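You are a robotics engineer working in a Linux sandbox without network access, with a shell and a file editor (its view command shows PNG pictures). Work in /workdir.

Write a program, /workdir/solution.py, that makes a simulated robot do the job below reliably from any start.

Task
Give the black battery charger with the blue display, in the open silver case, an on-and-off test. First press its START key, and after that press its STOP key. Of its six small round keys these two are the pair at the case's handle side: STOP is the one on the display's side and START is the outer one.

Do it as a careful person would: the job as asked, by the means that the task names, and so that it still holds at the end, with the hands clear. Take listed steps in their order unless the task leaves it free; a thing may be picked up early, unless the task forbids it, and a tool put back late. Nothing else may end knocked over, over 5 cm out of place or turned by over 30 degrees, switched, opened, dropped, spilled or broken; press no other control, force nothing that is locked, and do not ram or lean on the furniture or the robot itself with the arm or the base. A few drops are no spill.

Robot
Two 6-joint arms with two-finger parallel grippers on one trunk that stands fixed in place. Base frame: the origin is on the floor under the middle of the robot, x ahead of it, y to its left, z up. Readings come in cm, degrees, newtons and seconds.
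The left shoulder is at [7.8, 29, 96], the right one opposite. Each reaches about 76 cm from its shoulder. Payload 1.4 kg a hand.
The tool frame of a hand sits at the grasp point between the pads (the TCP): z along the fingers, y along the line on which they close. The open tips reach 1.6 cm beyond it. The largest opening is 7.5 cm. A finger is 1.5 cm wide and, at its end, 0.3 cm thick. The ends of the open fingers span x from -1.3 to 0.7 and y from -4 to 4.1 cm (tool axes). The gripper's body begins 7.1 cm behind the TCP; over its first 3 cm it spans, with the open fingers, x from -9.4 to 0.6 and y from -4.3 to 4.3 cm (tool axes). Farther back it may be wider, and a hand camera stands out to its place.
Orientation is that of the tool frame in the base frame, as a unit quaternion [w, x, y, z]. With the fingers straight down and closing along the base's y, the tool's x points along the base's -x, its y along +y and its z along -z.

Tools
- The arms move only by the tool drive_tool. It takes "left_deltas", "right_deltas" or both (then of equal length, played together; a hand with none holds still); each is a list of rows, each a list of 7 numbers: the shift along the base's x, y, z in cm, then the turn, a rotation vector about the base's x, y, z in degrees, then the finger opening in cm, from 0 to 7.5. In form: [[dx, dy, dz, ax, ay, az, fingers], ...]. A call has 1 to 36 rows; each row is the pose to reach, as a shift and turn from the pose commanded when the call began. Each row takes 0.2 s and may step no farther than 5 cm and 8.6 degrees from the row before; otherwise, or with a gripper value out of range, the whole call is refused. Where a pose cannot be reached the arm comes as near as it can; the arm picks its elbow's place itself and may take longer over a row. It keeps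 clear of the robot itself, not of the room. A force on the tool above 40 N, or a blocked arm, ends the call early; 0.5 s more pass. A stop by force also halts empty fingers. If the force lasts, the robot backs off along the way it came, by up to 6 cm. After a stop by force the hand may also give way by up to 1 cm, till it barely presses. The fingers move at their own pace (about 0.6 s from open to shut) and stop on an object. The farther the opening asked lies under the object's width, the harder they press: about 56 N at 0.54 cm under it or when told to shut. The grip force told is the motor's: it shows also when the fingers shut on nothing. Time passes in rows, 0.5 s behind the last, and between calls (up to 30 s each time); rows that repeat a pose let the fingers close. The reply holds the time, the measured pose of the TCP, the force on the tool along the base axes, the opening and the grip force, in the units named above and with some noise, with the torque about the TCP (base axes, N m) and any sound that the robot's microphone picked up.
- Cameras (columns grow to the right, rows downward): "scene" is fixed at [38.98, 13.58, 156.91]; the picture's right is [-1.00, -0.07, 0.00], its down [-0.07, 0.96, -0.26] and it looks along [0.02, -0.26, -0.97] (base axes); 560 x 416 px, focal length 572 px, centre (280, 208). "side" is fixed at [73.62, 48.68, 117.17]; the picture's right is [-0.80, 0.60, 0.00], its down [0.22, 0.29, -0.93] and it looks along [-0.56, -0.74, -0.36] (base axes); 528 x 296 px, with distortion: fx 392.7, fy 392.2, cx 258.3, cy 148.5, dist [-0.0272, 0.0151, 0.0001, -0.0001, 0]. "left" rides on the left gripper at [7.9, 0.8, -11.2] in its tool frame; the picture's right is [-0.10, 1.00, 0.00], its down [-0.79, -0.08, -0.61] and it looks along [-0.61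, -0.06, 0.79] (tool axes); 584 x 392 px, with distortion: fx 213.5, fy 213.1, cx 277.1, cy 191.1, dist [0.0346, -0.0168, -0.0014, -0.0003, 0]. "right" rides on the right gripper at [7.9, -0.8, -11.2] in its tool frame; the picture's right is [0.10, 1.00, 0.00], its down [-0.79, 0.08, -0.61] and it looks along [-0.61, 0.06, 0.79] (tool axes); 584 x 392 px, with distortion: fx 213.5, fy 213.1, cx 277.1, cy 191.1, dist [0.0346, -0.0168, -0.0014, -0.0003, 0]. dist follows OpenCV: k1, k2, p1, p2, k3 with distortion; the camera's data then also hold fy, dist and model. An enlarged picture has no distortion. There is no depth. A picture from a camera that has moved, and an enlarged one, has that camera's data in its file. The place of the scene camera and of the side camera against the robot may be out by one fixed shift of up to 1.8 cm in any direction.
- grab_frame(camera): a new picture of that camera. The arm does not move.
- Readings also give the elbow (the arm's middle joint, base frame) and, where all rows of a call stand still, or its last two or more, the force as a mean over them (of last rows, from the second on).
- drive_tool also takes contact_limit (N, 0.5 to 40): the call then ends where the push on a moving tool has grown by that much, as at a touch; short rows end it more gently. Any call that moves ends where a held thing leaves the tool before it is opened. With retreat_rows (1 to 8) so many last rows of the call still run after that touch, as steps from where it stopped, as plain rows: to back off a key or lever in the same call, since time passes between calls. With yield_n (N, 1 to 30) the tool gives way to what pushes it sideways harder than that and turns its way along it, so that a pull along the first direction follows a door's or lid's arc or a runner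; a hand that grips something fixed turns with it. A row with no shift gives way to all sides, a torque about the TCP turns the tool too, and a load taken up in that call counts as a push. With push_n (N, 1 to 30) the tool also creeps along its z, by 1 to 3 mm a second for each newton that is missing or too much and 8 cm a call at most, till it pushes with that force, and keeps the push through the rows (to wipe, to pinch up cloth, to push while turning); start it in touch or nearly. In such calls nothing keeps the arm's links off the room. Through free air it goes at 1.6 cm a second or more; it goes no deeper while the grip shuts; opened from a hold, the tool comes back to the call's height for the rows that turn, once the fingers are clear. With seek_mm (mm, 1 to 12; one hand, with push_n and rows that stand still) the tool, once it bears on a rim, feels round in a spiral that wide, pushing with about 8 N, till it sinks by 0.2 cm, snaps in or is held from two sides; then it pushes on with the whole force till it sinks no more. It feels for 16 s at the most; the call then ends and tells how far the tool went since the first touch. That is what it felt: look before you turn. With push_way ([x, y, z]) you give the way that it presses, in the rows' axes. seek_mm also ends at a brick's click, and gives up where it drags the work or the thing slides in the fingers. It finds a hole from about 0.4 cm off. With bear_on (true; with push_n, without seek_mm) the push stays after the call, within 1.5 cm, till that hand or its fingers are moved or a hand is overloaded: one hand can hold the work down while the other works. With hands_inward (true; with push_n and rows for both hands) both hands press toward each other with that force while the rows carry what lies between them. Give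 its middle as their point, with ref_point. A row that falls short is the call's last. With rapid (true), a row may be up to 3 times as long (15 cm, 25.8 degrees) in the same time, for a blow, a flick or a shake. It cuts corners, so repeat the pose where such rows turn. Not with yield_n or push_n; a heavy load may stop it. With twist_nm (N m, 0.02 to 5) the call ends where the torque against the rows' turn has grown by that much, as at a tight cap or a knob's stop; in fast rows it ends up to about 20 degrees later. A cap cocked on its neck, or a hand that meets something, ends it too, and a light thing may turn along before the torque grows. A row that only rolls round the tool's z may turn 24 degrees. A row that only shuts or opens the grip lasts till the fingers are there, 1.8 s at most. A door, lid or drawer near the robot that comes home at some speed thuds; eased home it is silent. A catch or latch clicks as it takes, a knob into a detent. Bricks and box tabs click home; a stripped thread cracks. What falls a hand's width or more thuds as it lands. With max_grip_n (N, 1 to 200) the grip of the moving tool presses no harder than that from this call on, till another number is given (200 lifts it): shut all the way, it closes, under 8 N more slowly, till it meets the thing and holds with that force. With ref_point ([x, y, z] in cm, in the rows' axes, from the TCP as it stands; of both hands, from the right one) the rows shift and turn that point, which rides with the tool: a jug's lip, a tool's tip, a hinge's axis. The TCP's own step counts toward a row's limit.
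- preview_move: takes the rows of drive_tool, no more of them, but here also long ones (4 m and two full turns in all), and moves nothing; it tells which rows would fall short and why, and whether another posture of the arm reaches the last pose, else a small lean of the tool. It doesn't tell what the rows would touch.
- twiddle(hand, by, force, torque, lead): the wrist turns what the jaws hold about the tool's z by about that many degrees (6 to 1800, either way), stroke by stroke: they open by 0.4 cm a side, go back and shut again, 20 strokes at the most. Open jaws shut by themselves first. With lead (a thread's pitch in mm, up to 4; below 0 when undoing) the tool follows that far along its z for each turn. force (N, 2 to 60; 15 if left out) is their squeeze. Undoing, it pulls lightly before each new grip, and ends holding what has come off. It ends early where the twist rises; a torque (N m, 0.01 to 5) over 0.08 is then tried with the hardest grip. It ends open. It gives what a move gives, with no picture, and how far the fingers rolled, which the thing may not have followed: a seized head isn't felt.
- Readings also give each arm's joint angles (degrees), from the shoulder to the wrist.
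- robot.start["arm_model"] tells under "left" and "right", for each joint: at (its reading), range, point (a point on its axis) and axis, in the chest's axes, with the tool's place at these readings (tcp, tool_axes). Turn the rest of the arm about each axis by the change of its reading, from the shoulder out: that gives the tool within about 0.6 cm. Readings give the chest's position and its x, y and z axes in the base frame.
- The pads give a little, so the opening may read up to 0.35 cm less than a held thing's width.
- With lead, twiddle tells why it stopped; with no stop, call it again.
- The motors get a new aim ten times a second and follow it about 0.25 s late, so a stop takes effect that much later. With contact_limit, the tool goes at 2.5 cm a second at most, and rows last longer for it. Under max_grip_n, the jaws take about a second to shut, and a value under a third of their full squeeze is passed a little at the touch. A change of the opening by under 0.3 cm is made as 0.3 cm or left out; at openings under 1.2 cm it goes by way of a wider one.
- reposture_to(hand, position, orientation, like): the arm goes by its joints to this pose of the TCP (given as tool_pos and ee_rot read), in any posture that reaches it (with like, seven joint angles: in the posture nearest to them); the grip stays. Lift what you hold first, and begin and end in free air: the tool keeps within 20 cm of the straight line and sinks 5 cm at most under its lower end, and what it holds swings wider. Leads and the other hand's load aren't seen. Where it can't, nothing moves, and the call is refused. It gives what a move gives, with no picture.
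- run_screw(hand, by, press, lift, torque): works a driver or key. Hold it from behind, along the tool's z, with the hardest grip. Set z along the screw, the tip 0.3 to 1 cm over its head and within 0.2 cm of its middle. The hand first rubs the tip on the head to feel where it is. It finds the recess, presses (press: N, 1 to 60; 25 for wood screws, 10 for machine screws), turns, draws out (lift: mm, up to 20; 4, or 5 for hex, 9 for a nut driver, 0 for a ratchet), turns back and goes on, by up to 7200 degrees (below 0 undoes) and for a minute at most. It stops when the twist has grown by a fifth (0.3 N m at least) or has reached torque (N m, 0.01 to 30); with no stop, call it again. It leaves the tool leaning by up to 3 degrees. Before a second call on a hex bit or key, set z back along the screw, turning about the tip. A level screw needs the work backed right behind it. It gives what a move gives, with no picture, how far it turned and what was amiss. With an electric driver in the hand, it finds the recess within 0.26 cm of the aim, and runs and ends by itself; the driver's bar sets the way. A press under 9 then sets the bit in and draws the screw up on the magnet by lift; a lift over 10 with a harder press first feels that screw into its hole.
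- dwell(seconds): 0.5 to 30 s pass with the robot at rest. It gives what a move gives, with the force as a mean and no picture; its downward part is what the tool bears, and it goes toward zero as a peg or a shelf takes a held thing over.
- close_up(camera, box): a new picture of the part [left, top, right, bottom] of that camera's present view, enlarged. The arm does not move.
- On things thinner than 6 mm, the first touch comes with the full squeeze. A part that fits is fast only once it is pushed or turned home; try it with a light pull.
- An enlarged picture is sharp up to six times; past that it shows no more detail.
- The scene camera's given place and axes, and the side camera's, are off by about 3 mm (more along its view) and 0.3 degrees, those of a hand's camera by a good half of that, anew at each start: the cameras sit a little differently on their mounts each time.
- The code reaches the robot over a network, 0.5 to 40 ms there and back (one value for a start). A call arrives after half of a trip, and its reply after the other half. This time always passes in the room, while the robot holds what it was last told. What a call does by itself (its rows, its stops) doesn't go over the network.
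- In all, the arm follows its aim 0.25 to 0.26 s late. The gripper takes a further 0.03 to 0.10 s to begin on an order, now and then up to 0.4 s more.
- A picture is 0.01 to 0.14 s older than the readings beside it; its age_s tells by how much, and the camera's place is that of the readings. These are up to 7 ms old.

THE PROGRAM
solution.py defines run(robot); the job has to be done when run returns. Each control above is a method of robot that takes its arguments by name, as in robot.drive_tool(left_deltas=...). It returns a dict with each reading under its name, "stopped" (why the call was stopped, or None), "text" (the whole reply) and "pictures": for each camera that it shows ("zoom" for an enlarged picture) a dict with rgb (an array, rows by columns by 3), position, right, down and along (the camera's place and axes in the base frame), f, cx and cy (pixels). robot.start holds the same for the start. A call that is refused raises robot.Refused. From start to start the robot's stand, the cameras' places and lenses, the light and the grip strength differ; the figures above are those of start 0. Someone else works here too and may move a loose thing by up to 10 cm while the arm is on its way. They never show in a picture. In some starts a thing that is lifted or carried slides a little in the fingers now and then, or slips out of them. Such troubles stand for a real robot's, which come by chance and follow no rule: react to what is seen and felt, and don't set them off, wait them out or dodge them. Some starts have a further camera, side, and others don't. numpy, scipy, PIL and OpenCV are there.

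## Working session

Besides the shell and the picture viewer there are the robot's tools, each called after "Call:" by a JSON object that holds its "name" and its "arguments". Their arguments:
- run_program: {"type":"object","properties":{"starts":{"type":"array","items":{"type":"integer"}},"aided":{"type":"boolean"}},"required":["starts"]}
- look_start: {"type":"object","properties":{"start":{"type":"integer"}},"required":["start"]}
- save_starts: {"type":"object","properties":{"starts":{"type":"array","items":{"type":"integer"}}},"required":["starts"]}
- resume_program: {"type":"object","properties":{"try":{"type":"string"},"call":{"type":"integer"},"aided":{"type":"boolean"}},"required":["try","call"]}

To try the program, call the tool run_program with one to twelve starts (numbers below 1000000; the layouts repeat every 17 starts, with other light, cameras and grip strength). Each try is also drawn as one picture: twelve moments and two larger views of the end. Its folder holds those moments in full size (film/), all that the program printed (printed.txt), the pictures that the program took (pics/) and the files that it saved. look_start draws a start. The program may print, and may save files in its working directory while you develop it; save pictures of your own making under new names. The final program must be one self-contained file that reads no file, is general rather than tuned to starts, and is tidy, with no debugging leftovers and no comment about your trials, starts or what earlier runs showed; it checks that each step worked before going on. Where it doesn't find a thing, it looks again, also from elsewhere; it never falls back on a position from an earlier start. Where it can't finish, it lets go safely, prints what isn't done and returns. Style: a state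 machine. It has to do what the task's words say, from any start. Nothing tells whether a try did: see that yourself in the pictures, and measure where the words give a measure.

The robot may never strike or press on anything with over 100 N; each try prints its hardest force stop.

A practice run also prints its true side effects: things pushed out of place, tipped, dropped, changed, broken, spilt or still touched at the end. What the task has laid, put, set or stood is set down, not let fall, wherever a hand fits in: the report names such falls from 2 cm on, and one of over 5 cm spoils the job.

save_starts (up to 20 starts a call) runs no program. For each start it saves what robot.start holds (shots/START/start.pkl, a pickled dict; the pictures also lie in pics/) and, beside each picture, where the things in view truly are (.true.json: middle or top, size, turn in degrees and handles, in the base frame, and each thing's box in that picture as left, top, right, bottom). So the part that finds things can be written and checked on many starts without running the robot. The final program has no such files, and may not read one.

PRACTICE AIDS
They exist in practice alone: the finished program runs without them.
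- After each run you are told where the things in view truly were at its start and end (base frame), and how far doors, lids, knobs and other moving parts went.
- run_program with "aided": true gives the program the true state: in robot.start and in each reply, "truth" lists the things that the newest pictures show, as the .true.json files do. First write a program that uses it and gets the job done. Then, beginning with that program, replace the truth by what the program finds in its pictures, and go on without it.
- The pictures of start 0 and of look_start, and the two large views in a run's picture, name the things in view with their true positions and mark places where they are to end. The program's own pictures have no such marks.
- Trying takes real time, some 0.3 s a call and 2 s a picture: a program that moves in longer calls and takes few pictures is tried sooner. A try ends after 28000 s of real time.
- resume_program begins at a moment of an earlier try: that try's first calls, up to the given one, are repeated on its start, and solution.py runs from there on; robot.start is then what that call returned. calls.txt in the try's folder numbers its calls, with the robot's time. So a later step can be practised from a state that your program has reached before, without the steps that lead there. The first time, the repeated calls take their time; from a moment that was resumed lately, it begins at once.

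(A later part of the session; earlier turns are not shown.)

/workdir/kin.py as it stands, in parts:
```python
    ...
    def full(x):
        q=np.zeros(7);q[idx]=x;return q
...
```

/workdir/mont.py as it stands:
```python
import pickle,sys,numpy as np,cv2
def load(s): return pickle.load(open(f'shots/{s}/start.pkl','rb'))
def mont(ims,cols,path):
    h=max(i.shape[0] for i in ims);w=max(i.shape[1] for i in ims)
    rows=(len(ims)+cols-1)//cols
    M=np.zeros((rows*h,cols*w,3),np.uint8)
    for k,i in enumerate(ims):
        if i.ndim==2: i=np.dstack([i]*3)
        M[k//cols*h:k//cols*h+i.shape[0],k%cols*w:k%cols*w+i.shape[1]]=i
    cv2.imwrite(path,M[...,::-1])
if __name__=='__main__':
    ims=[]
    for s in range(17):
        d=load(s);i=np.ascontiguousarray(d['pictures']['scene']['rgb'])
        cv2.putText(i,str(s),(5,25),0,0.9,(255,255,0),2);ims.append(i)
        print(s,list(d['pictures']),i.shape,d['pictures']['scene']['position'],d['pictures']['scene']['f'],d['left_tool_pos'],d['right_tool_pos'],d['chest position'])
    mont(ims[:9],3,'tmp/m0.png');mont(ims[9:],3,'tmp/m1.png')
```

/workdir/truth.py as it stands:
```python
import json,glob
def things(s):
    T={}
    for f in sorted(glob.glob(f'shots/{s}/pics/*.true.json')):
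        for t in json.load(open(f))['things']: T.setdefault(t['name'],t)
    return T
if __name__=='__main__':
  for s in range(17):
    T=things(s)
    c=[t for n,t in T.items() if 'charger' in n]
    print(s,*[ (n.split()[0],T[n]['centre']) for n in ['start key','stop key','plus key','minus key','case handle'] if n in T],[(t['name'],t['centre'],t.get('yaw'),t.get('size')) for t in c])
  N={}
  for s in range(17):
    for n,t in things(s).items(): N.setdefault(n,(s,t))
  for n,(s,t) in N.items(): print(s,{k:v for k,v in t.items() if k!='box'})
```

View /workdir/tmp/a.png

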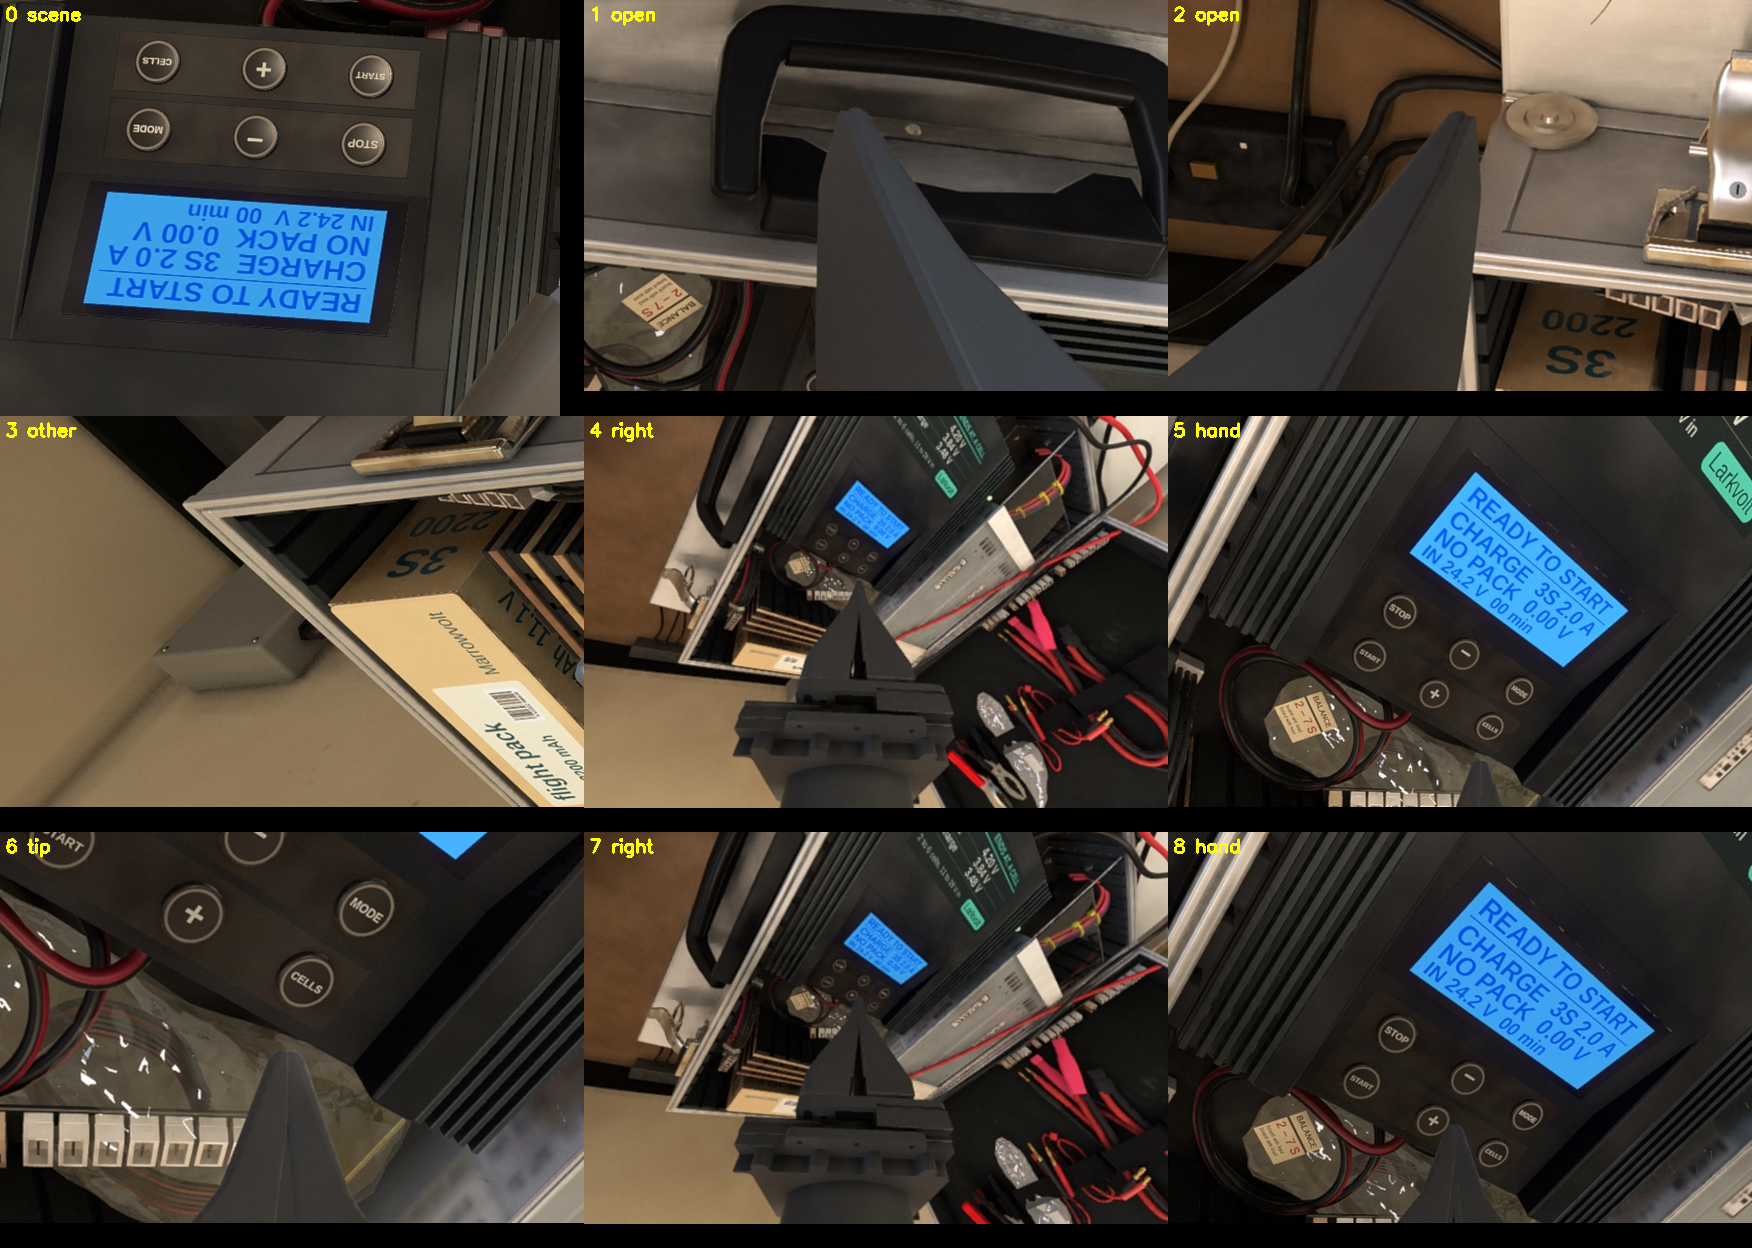

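View /workdir/tmp/b.png

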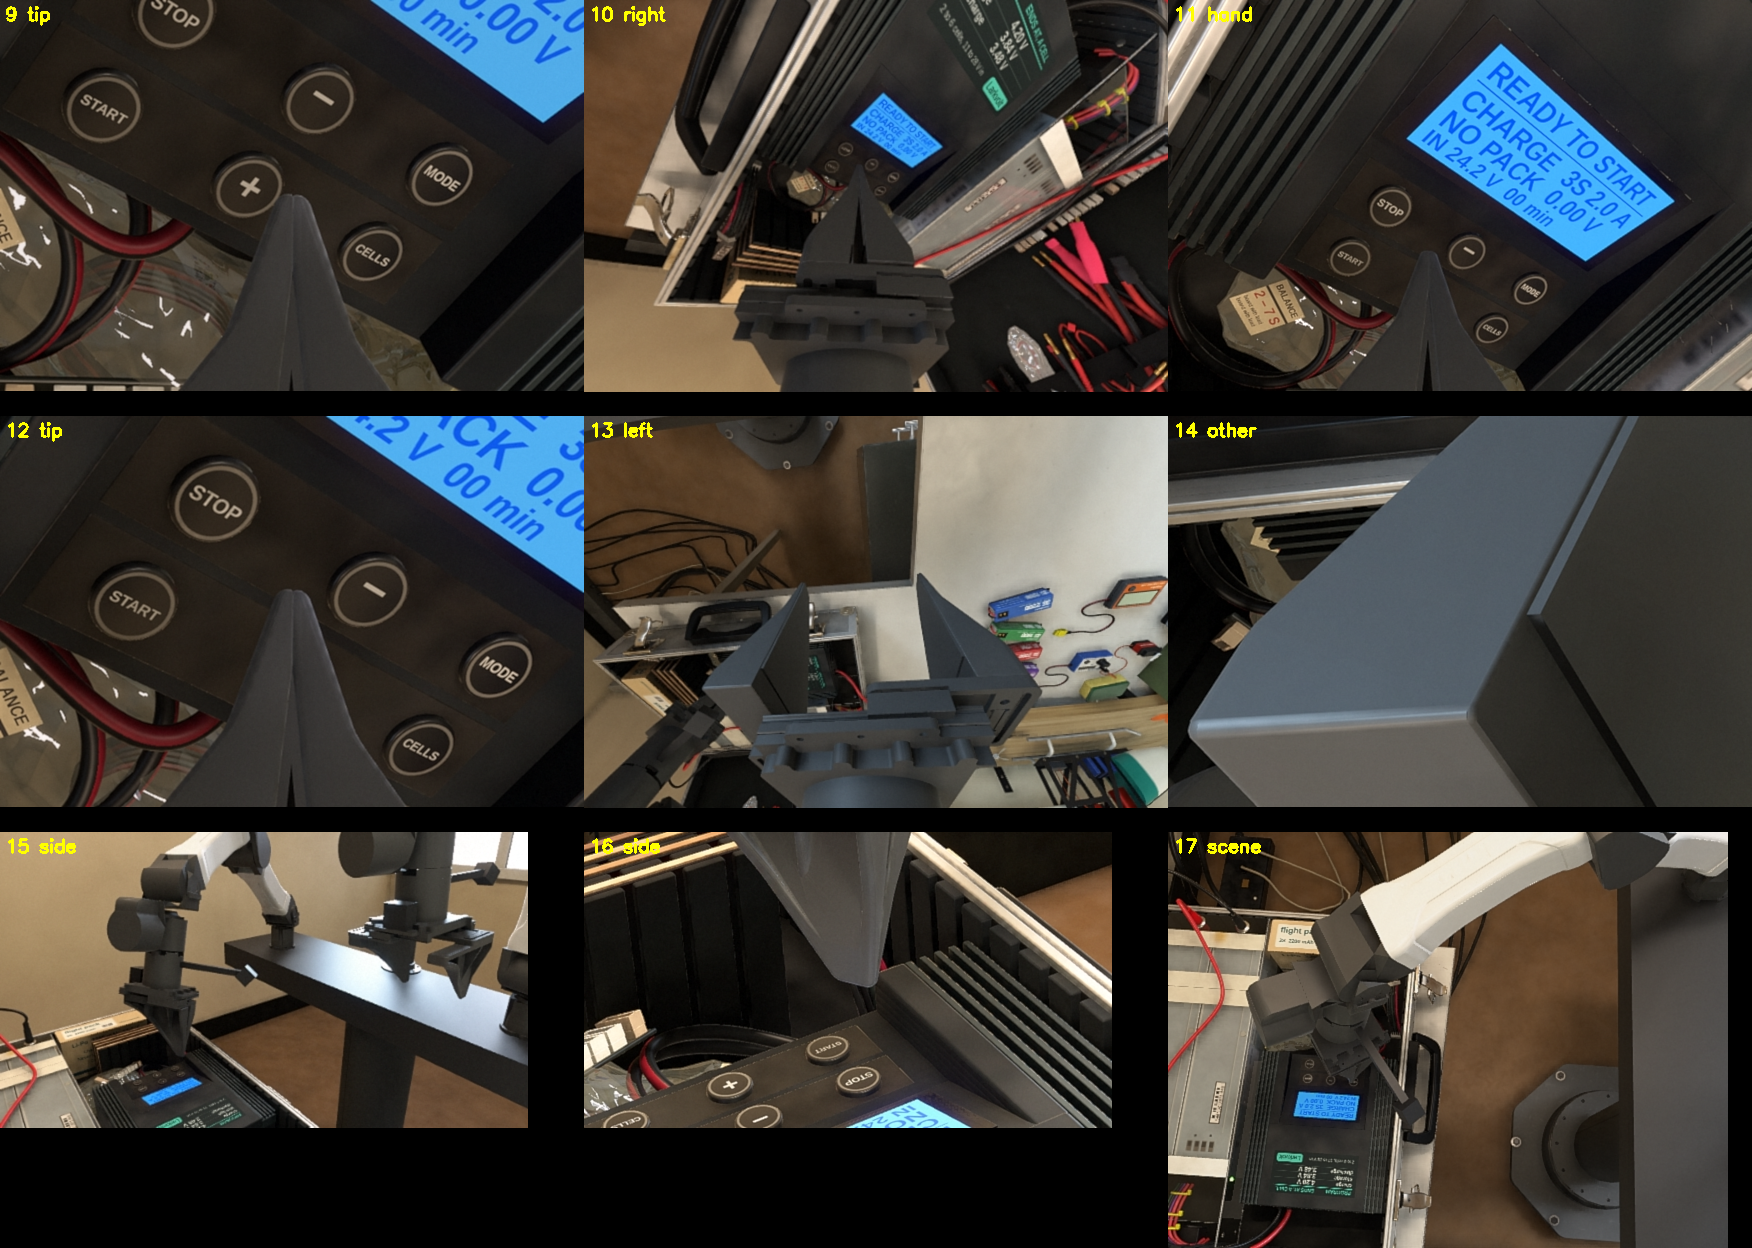

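View /workdir/tmp/c.png

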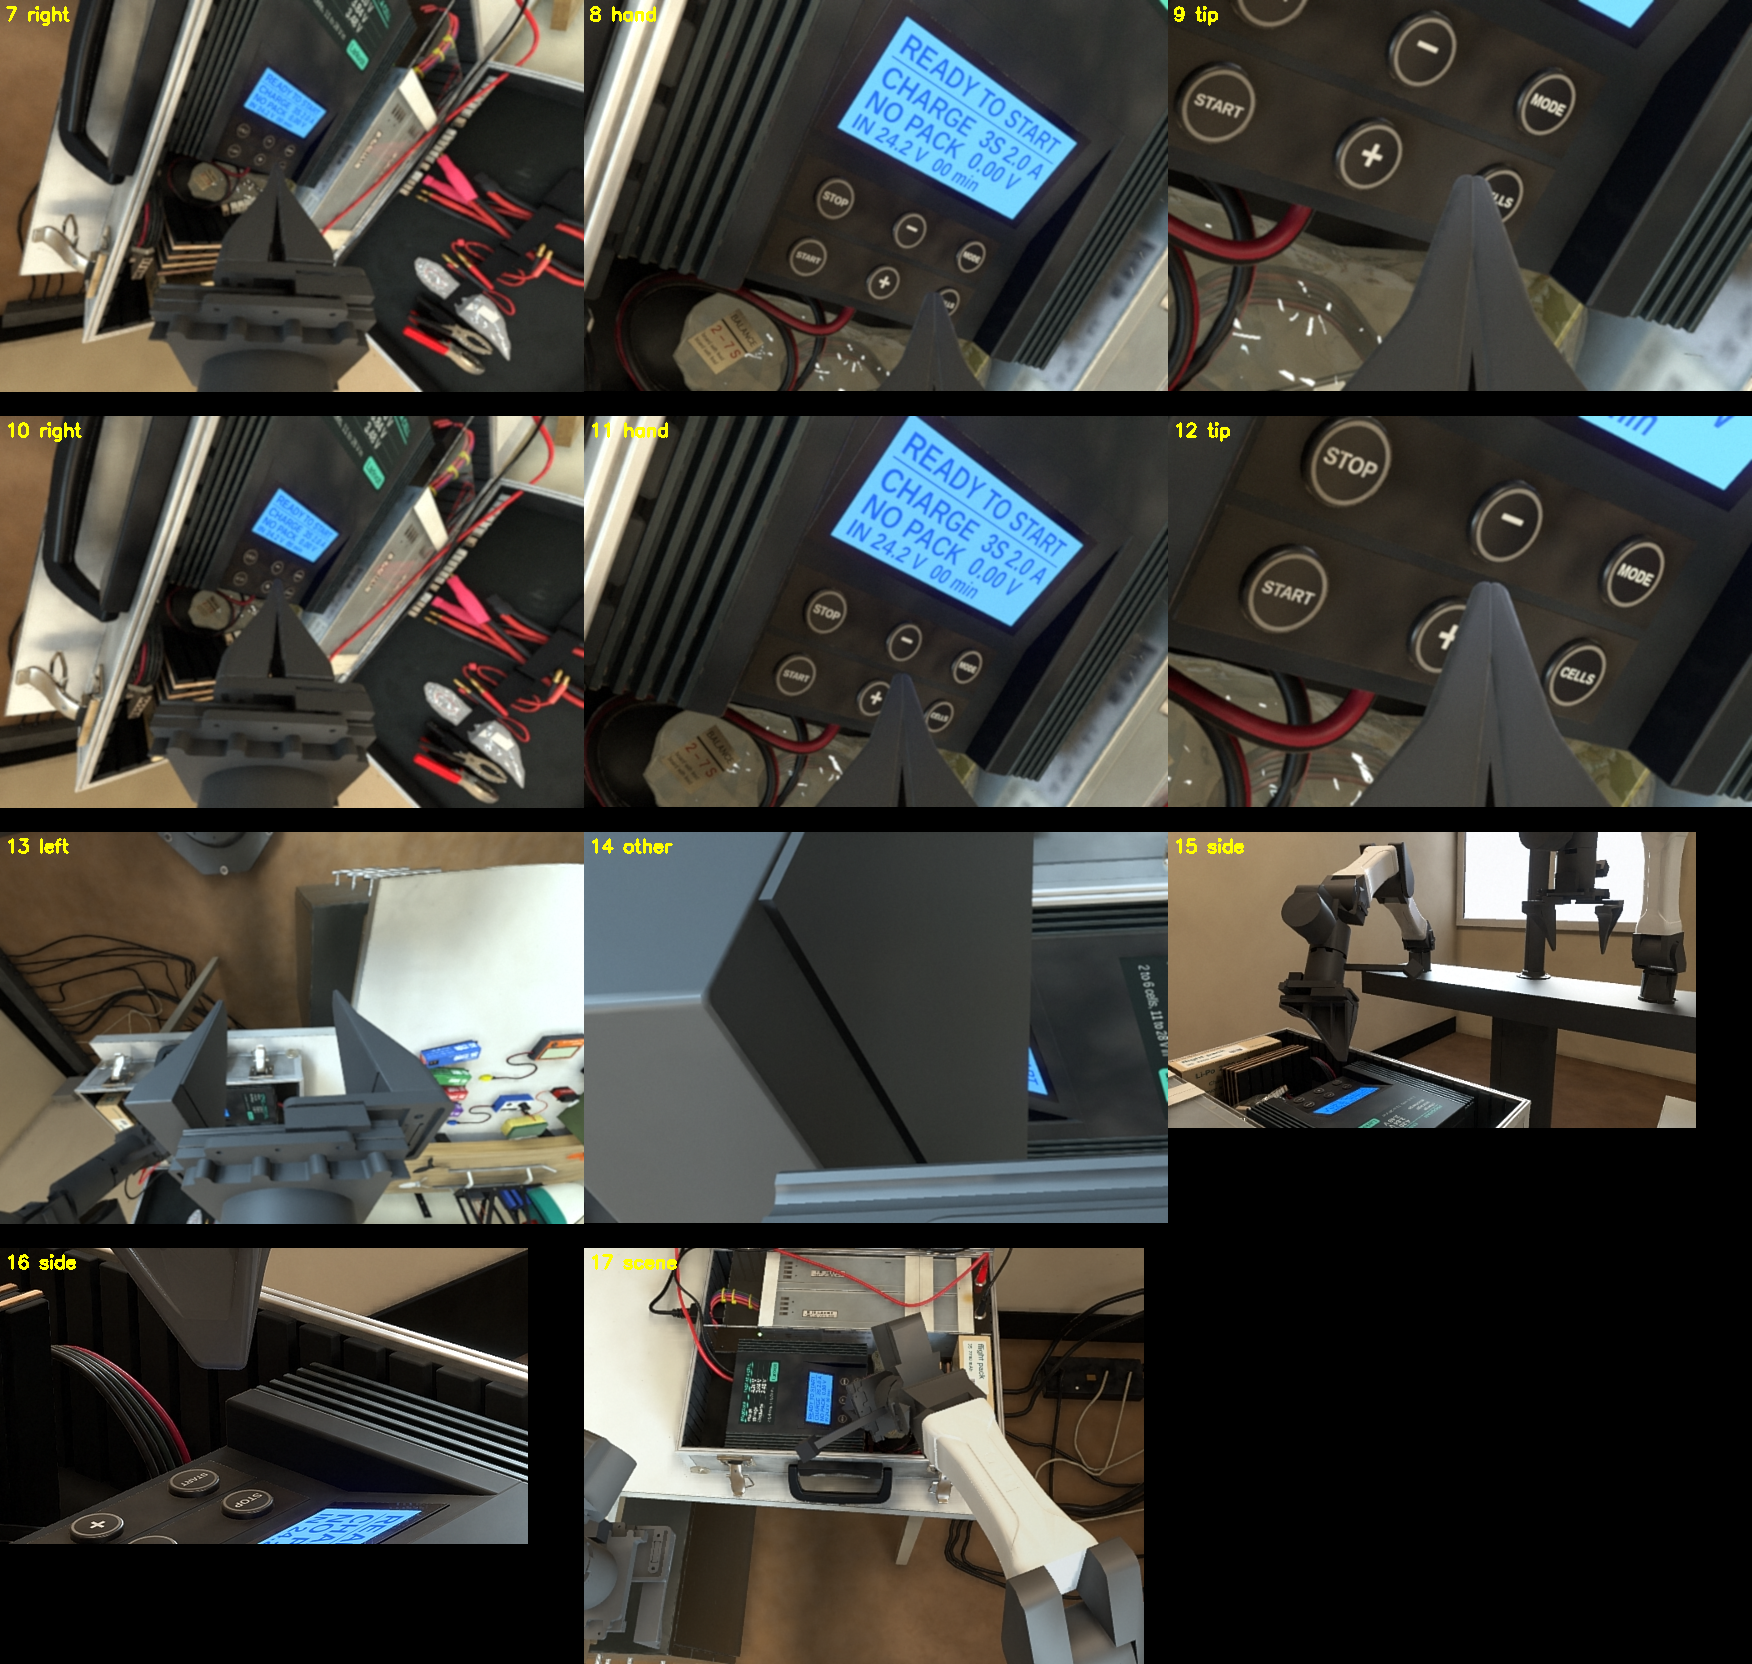

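```bash
cd /workdir; cat > col.py <<'E'
import numpy as np,cv2,json
from mont import load
from truth import things
def proj(p,X):
    d=np.array(X)-p['position'];z=d@p['along']
    return np.array([p['cx']+p['f']*(d@p['right'])/z,p['cy']+p['f']*(d@p['down'])/z])
for s in range(17):
    d=load(s);p=d['pictures']['scene'];im=p['rgb'].astype(float)
    b=im[...,2]-im[...,0]
    m=((b>60)&(im[...,2]>140)).astype(np.uint8)
    n,lab,st,c=cv2.connectedComponentsWithStats(m)
    o=np.argsort(-st[1:,4])[:3]+1
    K=np.array(things(s)['start key']['centre'])+[3.1,5.3,.6]
    print(s,proj(p,K).round(),[(int(st[i,4]),c[i].round().tolist(),np.median(im[lab==i],0).tolist()) for i in o])
E
python3 col.py
```

```text
0 [166. 273.] [(1518, [158.0, 274.0], [54.0, 150.0, 231.0]), (22, [128.0, 327.0], [93.0, 188.5, 156.5]), (16, [116.0, 327.0], [93.0, 188.0, 155.5])]
1 [379. 234.] [(1319, [378.0, 233.0], [64.0, 177.0, 255.0]), (643, [206.0, 30.0], [63.0, 109.0, 198.0]), (97, [378.0, 183.0], [132.0, 239.0, 218.0])]
2 [235. 153.] [(1154, [235.0, 150.0], [68.0, 159.0, 243.0]), (43, [188.0, 126.0], [95.0, 195.0, 165.0]), (7, [192.0, 123.0], [94.0, 191.0, 160.0])]
3 [193. 347.] [(1613, [193.0, 343.0], [83.0, 177.0, 255.0]), (160, [189.0, 408.0], [115.0, 226.0, 194.5]), (4, [246.0, 414.0], [100.0, 184.0, 163.5])]
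4 [199. 161.] [(657, [199.0, 161.0], [32.0, 154.0, 252.0]), (127, [5.0, 316.0], [86.0, 125.0, 204.0]), (20, [159.0, 163.0], [102.5, 195.5, 168.5])]
5 [320. 355.] [(1648, [319.0, 358.0], [32.0, 135.0, 226.0])]
6 [386. 209.] [(1524, [384.0, 206.0], [66.0, 156.0, 243.0])]
7 [251. 162.] [(623, [248.0, 157.0], [27.0, 155.0, 252.0]), (406, [11.0, 226.0], [68.0, 107.0, 184.0]), (3, [211.0, 146.0], [102.0, 195.0, 165.0])]
8 [307. 142.] [(1011, [301.0, 138.0], [77.0, 254.0, 255.0]), (349, [12.0, 108.0], [144.0, 252.0, 254.0]), (59, [266.0, 105.0], [165.0, 253.0, 241.0])]
9 [395. 257.] [(1659, [396.0, 250.0], [67.0, 170.0, 254.0]), (30, [424.0, 204.0], [108.0, 211.0, 175.0]), (22, [433.0, 206.0], [105.0, 207.0, 170.5])]
10 [388. 243.] [(1531, [390.0, 236.0], [77.0, 173.0, 254.0]), (109, [411.0, 185.0], [108.0, 211.0, 186.0]), (1, [355.0, 162.0], [126.0, 206.0, 187.0])]
11 [202. 158.] [(618, [197.0, 153.0], [38.0, 141.0, 246.0]), (8, [1.0, 288.0], [65.5, 93.5, 162.0])]
12 [319. 149.] [(1284, [318.0, 143.0], [30.0, 153.0, 254.0]), (209, [8.0, 76.0], [53.0, 87.0, 150.0]), (83, [282.0, 101.0], [102.0, 194.0, 175.0])]
13 [327. 154.] [(1190, [321.0, 152.0], [26.0, 125.0, 224.0])]
14 [240. 162.] [(575, [237.0, 161.0], [18.0, 129.0, 242.0]), (231, [7.0, 237.0], [59.0, 90.0, 155.0])]
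15 [393. 286.] [(1625, [395.0, 279.0], [48.0, 151.0, 243.0]), (391, [432.0, 10.0], [61.0, 103.0, 176.0]), (52, [436.0, 239.0], [93.5, 191.0, 161.0])]
16 [371. 280.] [(1497, [376.0, 281.0], [45.0, 158.0, 254.0]), (69, [435.0, 269.0], [102.0, 197.0, 170.0])]
```

```bash
cd /workdir; cat > vis.py <<'E'
import numpy as np, cv2
from scipy.optimize import least_squares
from scipy.spatial.transform import Rotation
from scipy.ndimage import map_coordinates

KEYS=np.array([[0,0,0],[0,2,0],[3.1,0,0],[3.1,2,0],[6.2,0,0],[6.2,2,0]],float)
DISPLAY=np.array([[-0.9,3.7,0],[7.1,3.7,0],[7.1,7.2,0.9],[-0.9,7.2,0.9]])
RING=0.53

def axes(p): return np.array([p['right'],p['down'],p['along']],float)
def project(p,X):
    c=(np.asarray(X,float)-p['position'])@axes(p).T
    x,y=c[...,0]/c[...,2],c[...,1]/c[...,2]
    if p.get('dist') is not None:
        k1,k2,p1,p2,k3=p['dist'];r2=x*x+y*y;g=1+r2*(k1+r2*(k2+r2*k3))
        x,y=x*g+2*p1*x*y+p2*(r2+2*x*x),y*g+p1*(r2+2*y*y)+2*p2*x*y
    return np.stack([p['cx']+p['f']*x,p['cy']+p.get('fy',p['f'])*y],-1)

def quads(p):
    im=cv2.GaussianBlur(p['rgb'],(0,0),0.8).astype(np.float32)
    m=((im[...,2]-im[...,0]>60)&(im[...,2]>150)).astype(np.uint8)
    cs,_=cv2.findContours(m,cv2.RETR_EXTERNAL,cv2.CHAIN_APPROX_NONE)
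    out=[]
    for c in sorted(cs,key=cv2.contourArea,reverse=True)[:4]:
        if cv2.contourArea(c)<100: break
        h=cv2.convexHull(c)
        q=cv2.approxPolyN(h,4).reshape(-1,2).astype(float)
        if len(q)!=4: continue
        if cv2.contourArea(q.astype(np.float32),True)>0: q=q[::-1]
        out.append(q)
    return out
def sharpen(p,q):
    g=p['rgb'][...,1:].astype(np.float32).sum(2)
    lines=[]
    for a,b in zip(q,np.roll(q,-1,0)):
        t=(b-a)/np.linalg.norm(b-a);n=np.array([-t[1],t[0]])
        s=np.arange(-7,5.01,.25)
        base=a+np.linspace(.1,.9,30)[:,None]*(b-a)
        P=base[:,None]+s[None,:,None]*n
        v=map_coordinates(g,[P[...,1],P[...,0]],order=1,mode='nearest')
        d=cv2.GaussianBlur(-np.gradient(v,axis=1),(0,0),sigmaX=3,sigmaY=.01)
        e=base+s[d.argmax(1)][:,None]*n
        l=cv2.fitLine(e.astype(np.float32),cv2.DIST_HUBER,.5,.01,.01).ravel()
        lines.append(np.array([l[1],-l[0],l[0]*l[3]-l[1]*l[2]],float))
    c=np.cross(np.roll(lines,1,0),lines)
    return c[:,:2]/c[:,2:]
def patch(p,R,t,c,half,res=40):
    s=np.arange(-round(half*res),round(half*res)+1)/res
    X=np.stack([*np.meshgrid(s,s),np.zeros((len(s),)*2)],-1)+c
    u=project(p,X@R.T+t).astype(np.float32)
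    g=cv2.cvtColor(p['rgb'],cv2.COLOR_RGB2GRAY).astype(np.float32)
    return cv2.remap(g,u[...,0],u[...,1],cv2.INTER_LINEAR,borderMode=cv2.BORDER_REPLICATE)
def ring(p,R,t,c,search,res=40):
    s=np.arange(-26,27)/res;r=np.hypot(*np.meshgrid(s,s))
    T=np.exp(-.5*((r-RING)/.04)**2).astype(np.float32);M=(abs(r-RING)<.12).astype(np.float32)
    g=patch(p,R,t,c,26/res+search)
    S=np.nan_to_num(cv2.matchTemplate(g,T,cv2.TM_CCOEFF_NORMED,mask=M),posinf=0,neginf=0)
    j,i=np.unravel_index(S[1:-1,1:-1].argmax(),(len(S)-2,)*2);i+=1;j+=1
    f=lambda a,b,c:np.clip(.5*(a-c)/min(a-2*b+c,-1e-6),-1,1)
    o=(np.array([i+f(*S[j,i-1:i+2]),j+f(*S[j-1:j+2,i])])-(len(S)-1)/2)/res
    return project(p,R@(c+[*o,0])+t),S[j,i]
def fit(p,X,u,R,t,sig=None,lev=5):
    sig=np.ones(len(X)) if sig is None else sig
    def res(x):
        r=Rotation.from_rotvec(x[:3]).as_matrix()@R
        return np.r_[((project(p,X@r.T+x[3:])-u)/sig[:,None]).ravel(),np.degrees(r[:2,2])/lev]
    s=least_squares(res,np.r_[0,0,0,t],x_scale=[.05]*3+[1]*3)
    return Rotation.from_rotvec(s.x[:3]).as_matrix()@R,s.x[3:],s.fun
E
cat > cal.py <<'E'
import pickle,vis
from vis import *
from mont import mont
from truth import things
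obs=[];ims=[]
for s in range(3):
    L=pickle.load(open(f'runs/003_start{s}/log.pkl','rb'))
    K=np.array(things(s)['start key']['centre'])+[0,0,.2]
    for tag,r,p in L:
        if tag not in('scene','hand') or (tag=='scene' and p['f']<1000): continue
        q=sharpen(p,quads(p)[0])
        pr=project(p,DISPLAY+K)
        q=min((np.roll(q,k,0) for k in range(4)),key=lambda a:np.linalg.norm(a-pr))
        R,t,e=fit(p,DISPLAY,q,np.eye(3),K,lev=.5)
        rs=[ring(p,R,t,c,.8) for c in KEYS];ok=np.array([x[1]>.45 for x in rs]);u=np.array([x[0] for x in rs])
        R,t,e=fit(p,KEYS[ok],u[ok],R,t)
        rs=[ring(p,R,t,c,.3) for c in KEYS];ok=np.array([x[1]>.55 for x in rs]);u=np.array([x[0] for x in rs])
        R,t,e=fit(p,KEYS[ok],u[ok],R,t)
        print(s,tag,np.round([x[1] for x in rs],2),(t-K).round(2),Rotation.from_matrix(R).as_rotvec(degrees=True).round(1),e.std().round(2))
        obs.append((p,q,u,ok,R,t))
        ims+= [np.clip(patch(p,R,t,c,1.0)*2,0,255).astype(np.uint8) for c in KEYS]
mont(ims,18,'tmp/a.png')
def unpack(x):
    du,dv,w,c,y0,y1,z0,z1=x[:8]
    Kk=KEYS*[du/3.1,1,1]
    D=np.array([[c-w,y0,z0],[c+w,y0,z0],[c+w,y1,z1],[c-w,y1,z1]])
    return Kk,D
def res(x):
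    Kk,D=unpack(x);o=[]
    for k,(p,q,u,ok,R,t) in enumerate(obs):
        y=x[8+6*k:14+6*k];r=Rotation.from_rotvec(y[:3]).as_matrix()@R
        o+=[(project(p,Kk[ok]@r.T+t+y[3:])-u[ok]).ravel(),(project(p,D@r.T+t+y[3:])-q).ravel()]
        if p['f']>1500:o.append(np.degrees(r[:2,2])/.3)
    return np.concatenate(o)
s=least_squares(res,np.r_[3.1,2,4,3.1,3.7,7.2,0,.9,np.zeros(6*len(obs))],loss='soft_l1')
print(s.x[:8].round(3),s.fun.std(),abs(s.fun).max())
for k,o in enumerate(obs): print((o[5]+s.x[11+6*k:14+6*k]).round(2),Rotation.from_matrix(Rotation.from_rotvec(s.x[8+6*k:11+6*k]).as_matrix()@o[4]).as_rotvec(degrees=True).round(1))
E
python3 cal.py
```

```text
0 scene [0.39 0.38 0.41 0.42 0.39 0.38] [0.81 0.14 0.51] [-0.   0.   0.1] 0.0
0 hand [0.46 0.38 0.62 0.55 0.68 0.64] [-0.29 -0.3  -0.26] [ 1.5  2.4 -0.7] 0.2
0 hand [0.48 0.38 0.65 0.59 0.73 0.68] [-0.15 -0.38 -0.17] [ 1.5  2.7 -0.8] 0.2
0 hand [0.38 0.32 0.25 0.57 0.73 0.68] [ 0.01 -0.45 -0.29] [ 1.5  2.5 -0.8] 0.22
1 scene [0.3  0.28 0.31 0.31 0.28 0.28] [ 0.13  0.22 -0.49] [ 0.   0.  -0.8] 0.0
1 hand [0.6  0.58 0.65 0.63 0.58 0.56] [0.22 0.59 0.32] [ 1.1 -0.1 -1. ] 0.06
1 hand [0.67 0.63 0.7  0.67 0.61 0.56] [0.29 0.46 0.29] [ 1.1 -0.3 -1. ] 0.08
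1 hand [0.29 0.29 0.32 0.28 0.23 0.19] [ 0.6   0.42 -0.15] [ 0.  -0.  -1.2] 0.0
2 scene [0.3  0.28 0.33 0.33 0.3  0.27] [ 0.88 -0.1  -0.83] [ 0.  -0.  -0.3] 0.0
2 hand [0.34 0.34 0.34 0.39 0.28 0.29] [ 0.45  0.22 -0.22] [-0.   0.  -0.3] 0.0
2 hand [0.26 0.27 0.21 0.24 0.15 0.19] [ 0.34  0.48 -0.34] [ 0.  -0.  -0.1] 0.0
2 hand [0.22 0.26 0.3  0.21 0.08 0.14] [ 0.26  0.56 -0.54] [-0.   0.  -0.1] 0.0
[  3.095 -15.942   4.013   3.098   3.874   7.175  -0.036   0.878] 0.07964888298551888 0.2211130712304623
[52.58 -1.87 81.61] [-0. -0.  0.]
[51.58 -2.28 80.24] [ 1.9  2.8 -0.7]
[51.74 -2.37 80.27] [ 1.9  2.9 -0.7]
[51.86 -2.42 80.22] [ 1.7  2.8 -0.7]
[56.76 -2.18 80.81] [-0.  -0.  -0.3]
[57.12 -1.41 80.71] [ 1.2 -0.3 -0.9]
[57.19 -1.54 80.69] [ 1.2 -0.4 -1. ]
[57.18 -1.65 80.73] [ 1.1 -0.4 -1.1]
[62.2  -2.31 80.86] [ 0.   0.  -0.2]
[62.08 -1.75 80.59] [-1.3 -0.8 -0.2]
[62.   -1.6  80.57] [-1.2 -1.1 -0.1]
[61.87 -1.53 80.43] [-1.4 -0.9 -0.1]
```

View /workdir/tmp/a.png

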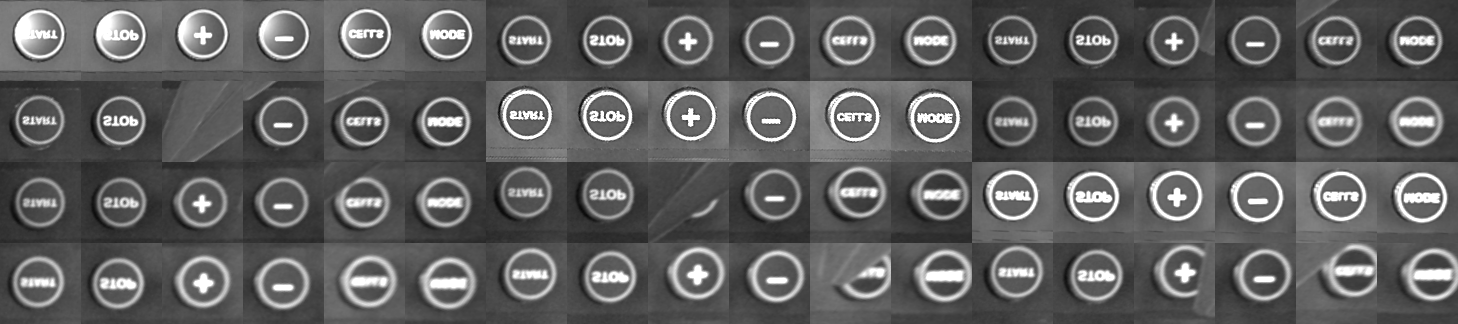

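```bash
cd /workdir; sed -i 's/^DISPLAY=.*/DISPLAY=np.array([[-0.91,3.87,-.04],[7.11,3.87,-.04],[7.11,7.17,0.88],[-0.91,7.17,0.88]])/; s/np.arange(-26,27)/np.arange(-30,31)/; s/26\/res+search/30\/res+search/' vis.py
for r in 0.57 0.585 0.60; do sed -i "s/^RING=.*/RING=$r/" vis.py; python3 cal.py | head -13; done
```

```text
0 scene [0.68 0.7  0.78 0.8  0.88 0.89] [0.67 0.13 1.25] [-0.1  0.   0. ] 0.01
0 hand [0.95 0.95 0.97 0.96 0.95 0.95] [-0.31 -0.3  -0.21] [ 1.5  2.7 -0.7] 0.17
0 hand [0.95 0.94 0.97 0.96 0.95 0.95] [-0.15 -0.39 -0.16] [ 1.7  2.8 -0.7] 0.18
0 hand [0.94 0.93 0.24 0.96 0.95 0.95] [-0.05 -0.43 -0.18] [ 1.6  2.8 -0.7] 0.19
1 scene [0.89 0.91 0.9  0.89 0.89 0.9 ] [-0.22 -0.26  0.63] [-0.1  0.1 -0.3] 0.01
1 hand [0.9  0.9  0.94 0.94 0.9  0.89] [0.23 0.58 0.3 ] [ 1.  -0.2 -1. ] 0.06
1 hand [0.91 0.9  0.94 0.94 0.85 0.9 ] [0.29 0.46 0.29] [ 1.1 -0.3 -1. ] 0.06
1 hand [0.92 0.91 0.32 0.93 0.89 0.88] [0.27 0.35 0.34] [ 1.1 -0.2 -1.1] 0.06
2 scene [0.95 0.95 0.95 0.95 0.94 0.94] [ 0.27 -0.33  0.51] [ 0.1  0.1 -0.1] 0.01
2 hand [0.92 0.9  0.94 0.93 0.89 0.86] [0.22 0.26 0.12] [-1.2 -0.9 -0.2] 0.08
2 hand [0.93 0.92 0.93 0.93 0.59 0.86] [0.12 0.4  0.15] [-1.4 -1.  -0.2] 0.09
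2 hand [0.95 0.92 0.71 0.93 0.85 0.87] [-0.04  0.47  0.02] [-1.3 -0.8 -0.2] 0.09
[ 3.096  2.036  4.009  3.092  3.88   7.178 -0.017  0.897] 0.08648147967472988 0.3785986393574774
0 scene [0.54 0.57 0.65 0.67 0.73 0.75] [0.66 0.13 1.26] [-0.1  0.   0. ] 0.01
0 hand [0.79 0.8  0.82 0.81 0.82 0.81] [-0.31 -0.3  -0.2 ] [ 1.5  2.7 -0.7] 0.17
0 hand [0.8  0.79 0.82 0.81 0.82 0.82] [-0.15 -0.38 -0.15] [ 1.6  2.8 -0.7] 0.18
0 hand [0.79 0.78 0.23 0.81 0.81 0.81] [-0.05 -0.43 -0.18] [ 1.5  2.8 -0.7] 0.19
1 scene [0.76 0.77 0.76 0.76 0.75 0.76] [-0.23 -0.27  0.64] [-0.1  0.1 -0.3] 0.01
1 hand [0.76 0.77 0.79 0.8  0.79 0.78] [0.23 0.58 0.3 ] [ 1.  -0.2 -1. ] 0.06
1 hand [0.76 0.76 0.8  0.8  0.74 0.78] [0.29 0.46 0.3 ] [ 1.  -0.3 -1. ] 0.06
1 hand [0.77 0.77 0.32 0.78 0.77 0.76] [0.27 0.35 0.34] [ 1.1 -0.3 -1.1] 0.07
2 scene [0.82 0.82 0.81 0.81 0.81 0.81] [ 0.27 -0.33  0.5 ] [ 0.1  0.1 -0.1] 0.01
2 hand [0.77 0.76 0.81 0.79 0.78 0.75] [0.22 0.26 0.12] [-1.2 -0.9 -0.2] 0.09
2 hand [0.78 0.77 0.79 0.79 0.56 0.75] [0.11 0.4  0.17] [-1.4 -0.9 -0.2] 0.13
2 hand [0.8  0.79 0.63 0.79 0.74 0.76] [-0.03  0.47  0.02] [-1.5 -0.8 -0.2] 0.13
[ 3.095 -2.531  4.008  3.092  3.88   7.178 -0.017  0.9  ] 0.09572711641080814 0.38733667358570756
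0 scene [0.3  0.32 0.4  0.41 0.46 0.48] [0.65 0.13 1.31] [-0.  -0.   0.1] 0.0
0 hand [0.52 0.55 0.57 0.57 0.59 0.59] [-0.28 -0.3  -0.27] [ 1.2  2.5 -0.8] 0.19
0 hand [0.53 0.54 0.56 0.56 0.58 0.58] [-0.13 -0.39 -0.21] [ 1.5  2.6 -0.8] 0.2
0 hand [0.52 0.52 0.24 0.55 0.51 0.54] [-0.04 -0.44 -0.2 ] [ 0.   0.  -0.7] 0.0
1 scene [0.51 0.53 0.52 0.52 0.5  0.52] [-0.24 -0.28  0.66] [ 0.  -0.  -0.3] 0.0
1 hand [0.53 0.53 0.57 0.58 0.58 0.58] [0.22 0.58 0.31] [ 1.  -0.2 -1. ] 0.07
1 hand [0.48 0.49 0.55 0.55 0.53 0.56] [0.15 0.53 0.49] [ 0.   0.  -1.5] 0.0
1 hand [0.52 0.53 0.31 0.55 0.54 0.54] [0.26 0.35 0.35] [-0.   0.  -1.1] 0.0
2 scene [0.57 0.59 0.56 0.57 0.56 0.58] [ 0.27 -0.33  0.49] [ 0.1  0.1 -0.1] 0.01
2 hand [0.55 0.54 0.6  0.58 0.59 0.56] [0.2  0.25 0.14] [-1.1 -0.9 -0.2] 0.1
2 hand [0.54 0.54 0.57 0.57 0.53 0.54] [0.08 0.34 0.24] [-0.  0.  1.] 0.0
2 hand [0.55 0.56 0.5  0.57 0.54 0.56] [-0.08  0.48  0.02] [-0.  -0.6 -0.3] 0.06
[ 3.097  1.487  4.012  3.096  3.881  7.18  -0.012  0.91 ] 0.08617175059293067 0.28373464567118845
```

```bash
cd /workdir; sed -i "s/^RING=.*/RING=0.56/; s/^DISPLAY=.*/DISPLAY=np.array([[-0.91,3.88,-.02],[7.11,3.88,-.02],[7.11,7.18,0.9],[-0.91,7.18,0.9]])/" vis.py; cat > tip.py <<'E'
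import pickle
from vis import *
from mont import mont
def pose(r,h='right'):
    q=r[h+'_ee_rot'];return np.array(r[h+'_tool_pos']),Rotation.from_quat([*q[1:],q[0]]).as_matrix()
ims=[]
for s in range(3):
    L=pickle.load(open(f'runs/003_start{s}/log.pkl','rb'))
    for k in (1,2,12):
        tag,r,p=L[k];P,R=pose(r)
        if k==12: print((R.T@(p['position']-P)).round(2),(axes(p)@R).round(3).tolist())
        if k<12:
            y=3.75 if k==1 else -3.75
            xs=np.arange(-300,100)/80;zs=np.arange(-150,250)/80
            X=np.stack([np.tile(xs,(400,1)),np.full((400,400),y),np.tile(zs[:,None],(1,400))],-1)
            u=project(p,X@R.T+P).astype(np.float32)
            im=cv2.remap(p['rgb'],u[...,0],u[...,1],1);im=(255*(im/255.)**.6).astype(np.uint8)
            for x in range(-3,2): cv2.line(im,(300+80*x,0),(300+80*x,399),(255,255,0) if x==0 else (0,120,0),1)
            for z in (-1,0,1,1.6,2): cv2.line(im,(0,int(150+80*z)),(399,int(150+80*z)),(255,255,0) if z in(0,1.6) else (0,120,0),1)
        else:
            c=project(p,P+R@[0,0,1.6]).round().astype(int)
            im=cv2.resize(p['rgb'][c[1]-67:c[1]+66,c[0]-67:c[0]+66],None,fx=3,fy=3,interpolation=cv2.INTER_CUBIC);im=(255*(im/255.)**.6).astype(np.uint8)
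            for x in (-.5,0,.5):
                u=(project(p,P+R@[x,0,1.6])-c+67)*3+1;cv2.circle(im,tuple(u.astype(int).tolist()),3,(255,255,0),-1)
        ims.append(im)
mont(ims,3,'tmp/a.png')
E
python3 tip.py
```

```text
[  7.85  -0.74 -11.33] [[0.097, 0.995, 0.003], [-0.787, 0.079, -0.611], [-0.609, 0.056, 0.791]]
[  7.97  -0.74 -11.39] [[0.099, 0.995, -0.001], [-0.787, 0.078, -0.612], [-0.609, 0.061, 0.791]]
[  7.92  -0.82 -11.37] [[0.098, 0.995, 0.001], [-0.787, 0.078, -0.613], [-0.61, 0.059, 0.79]]
```

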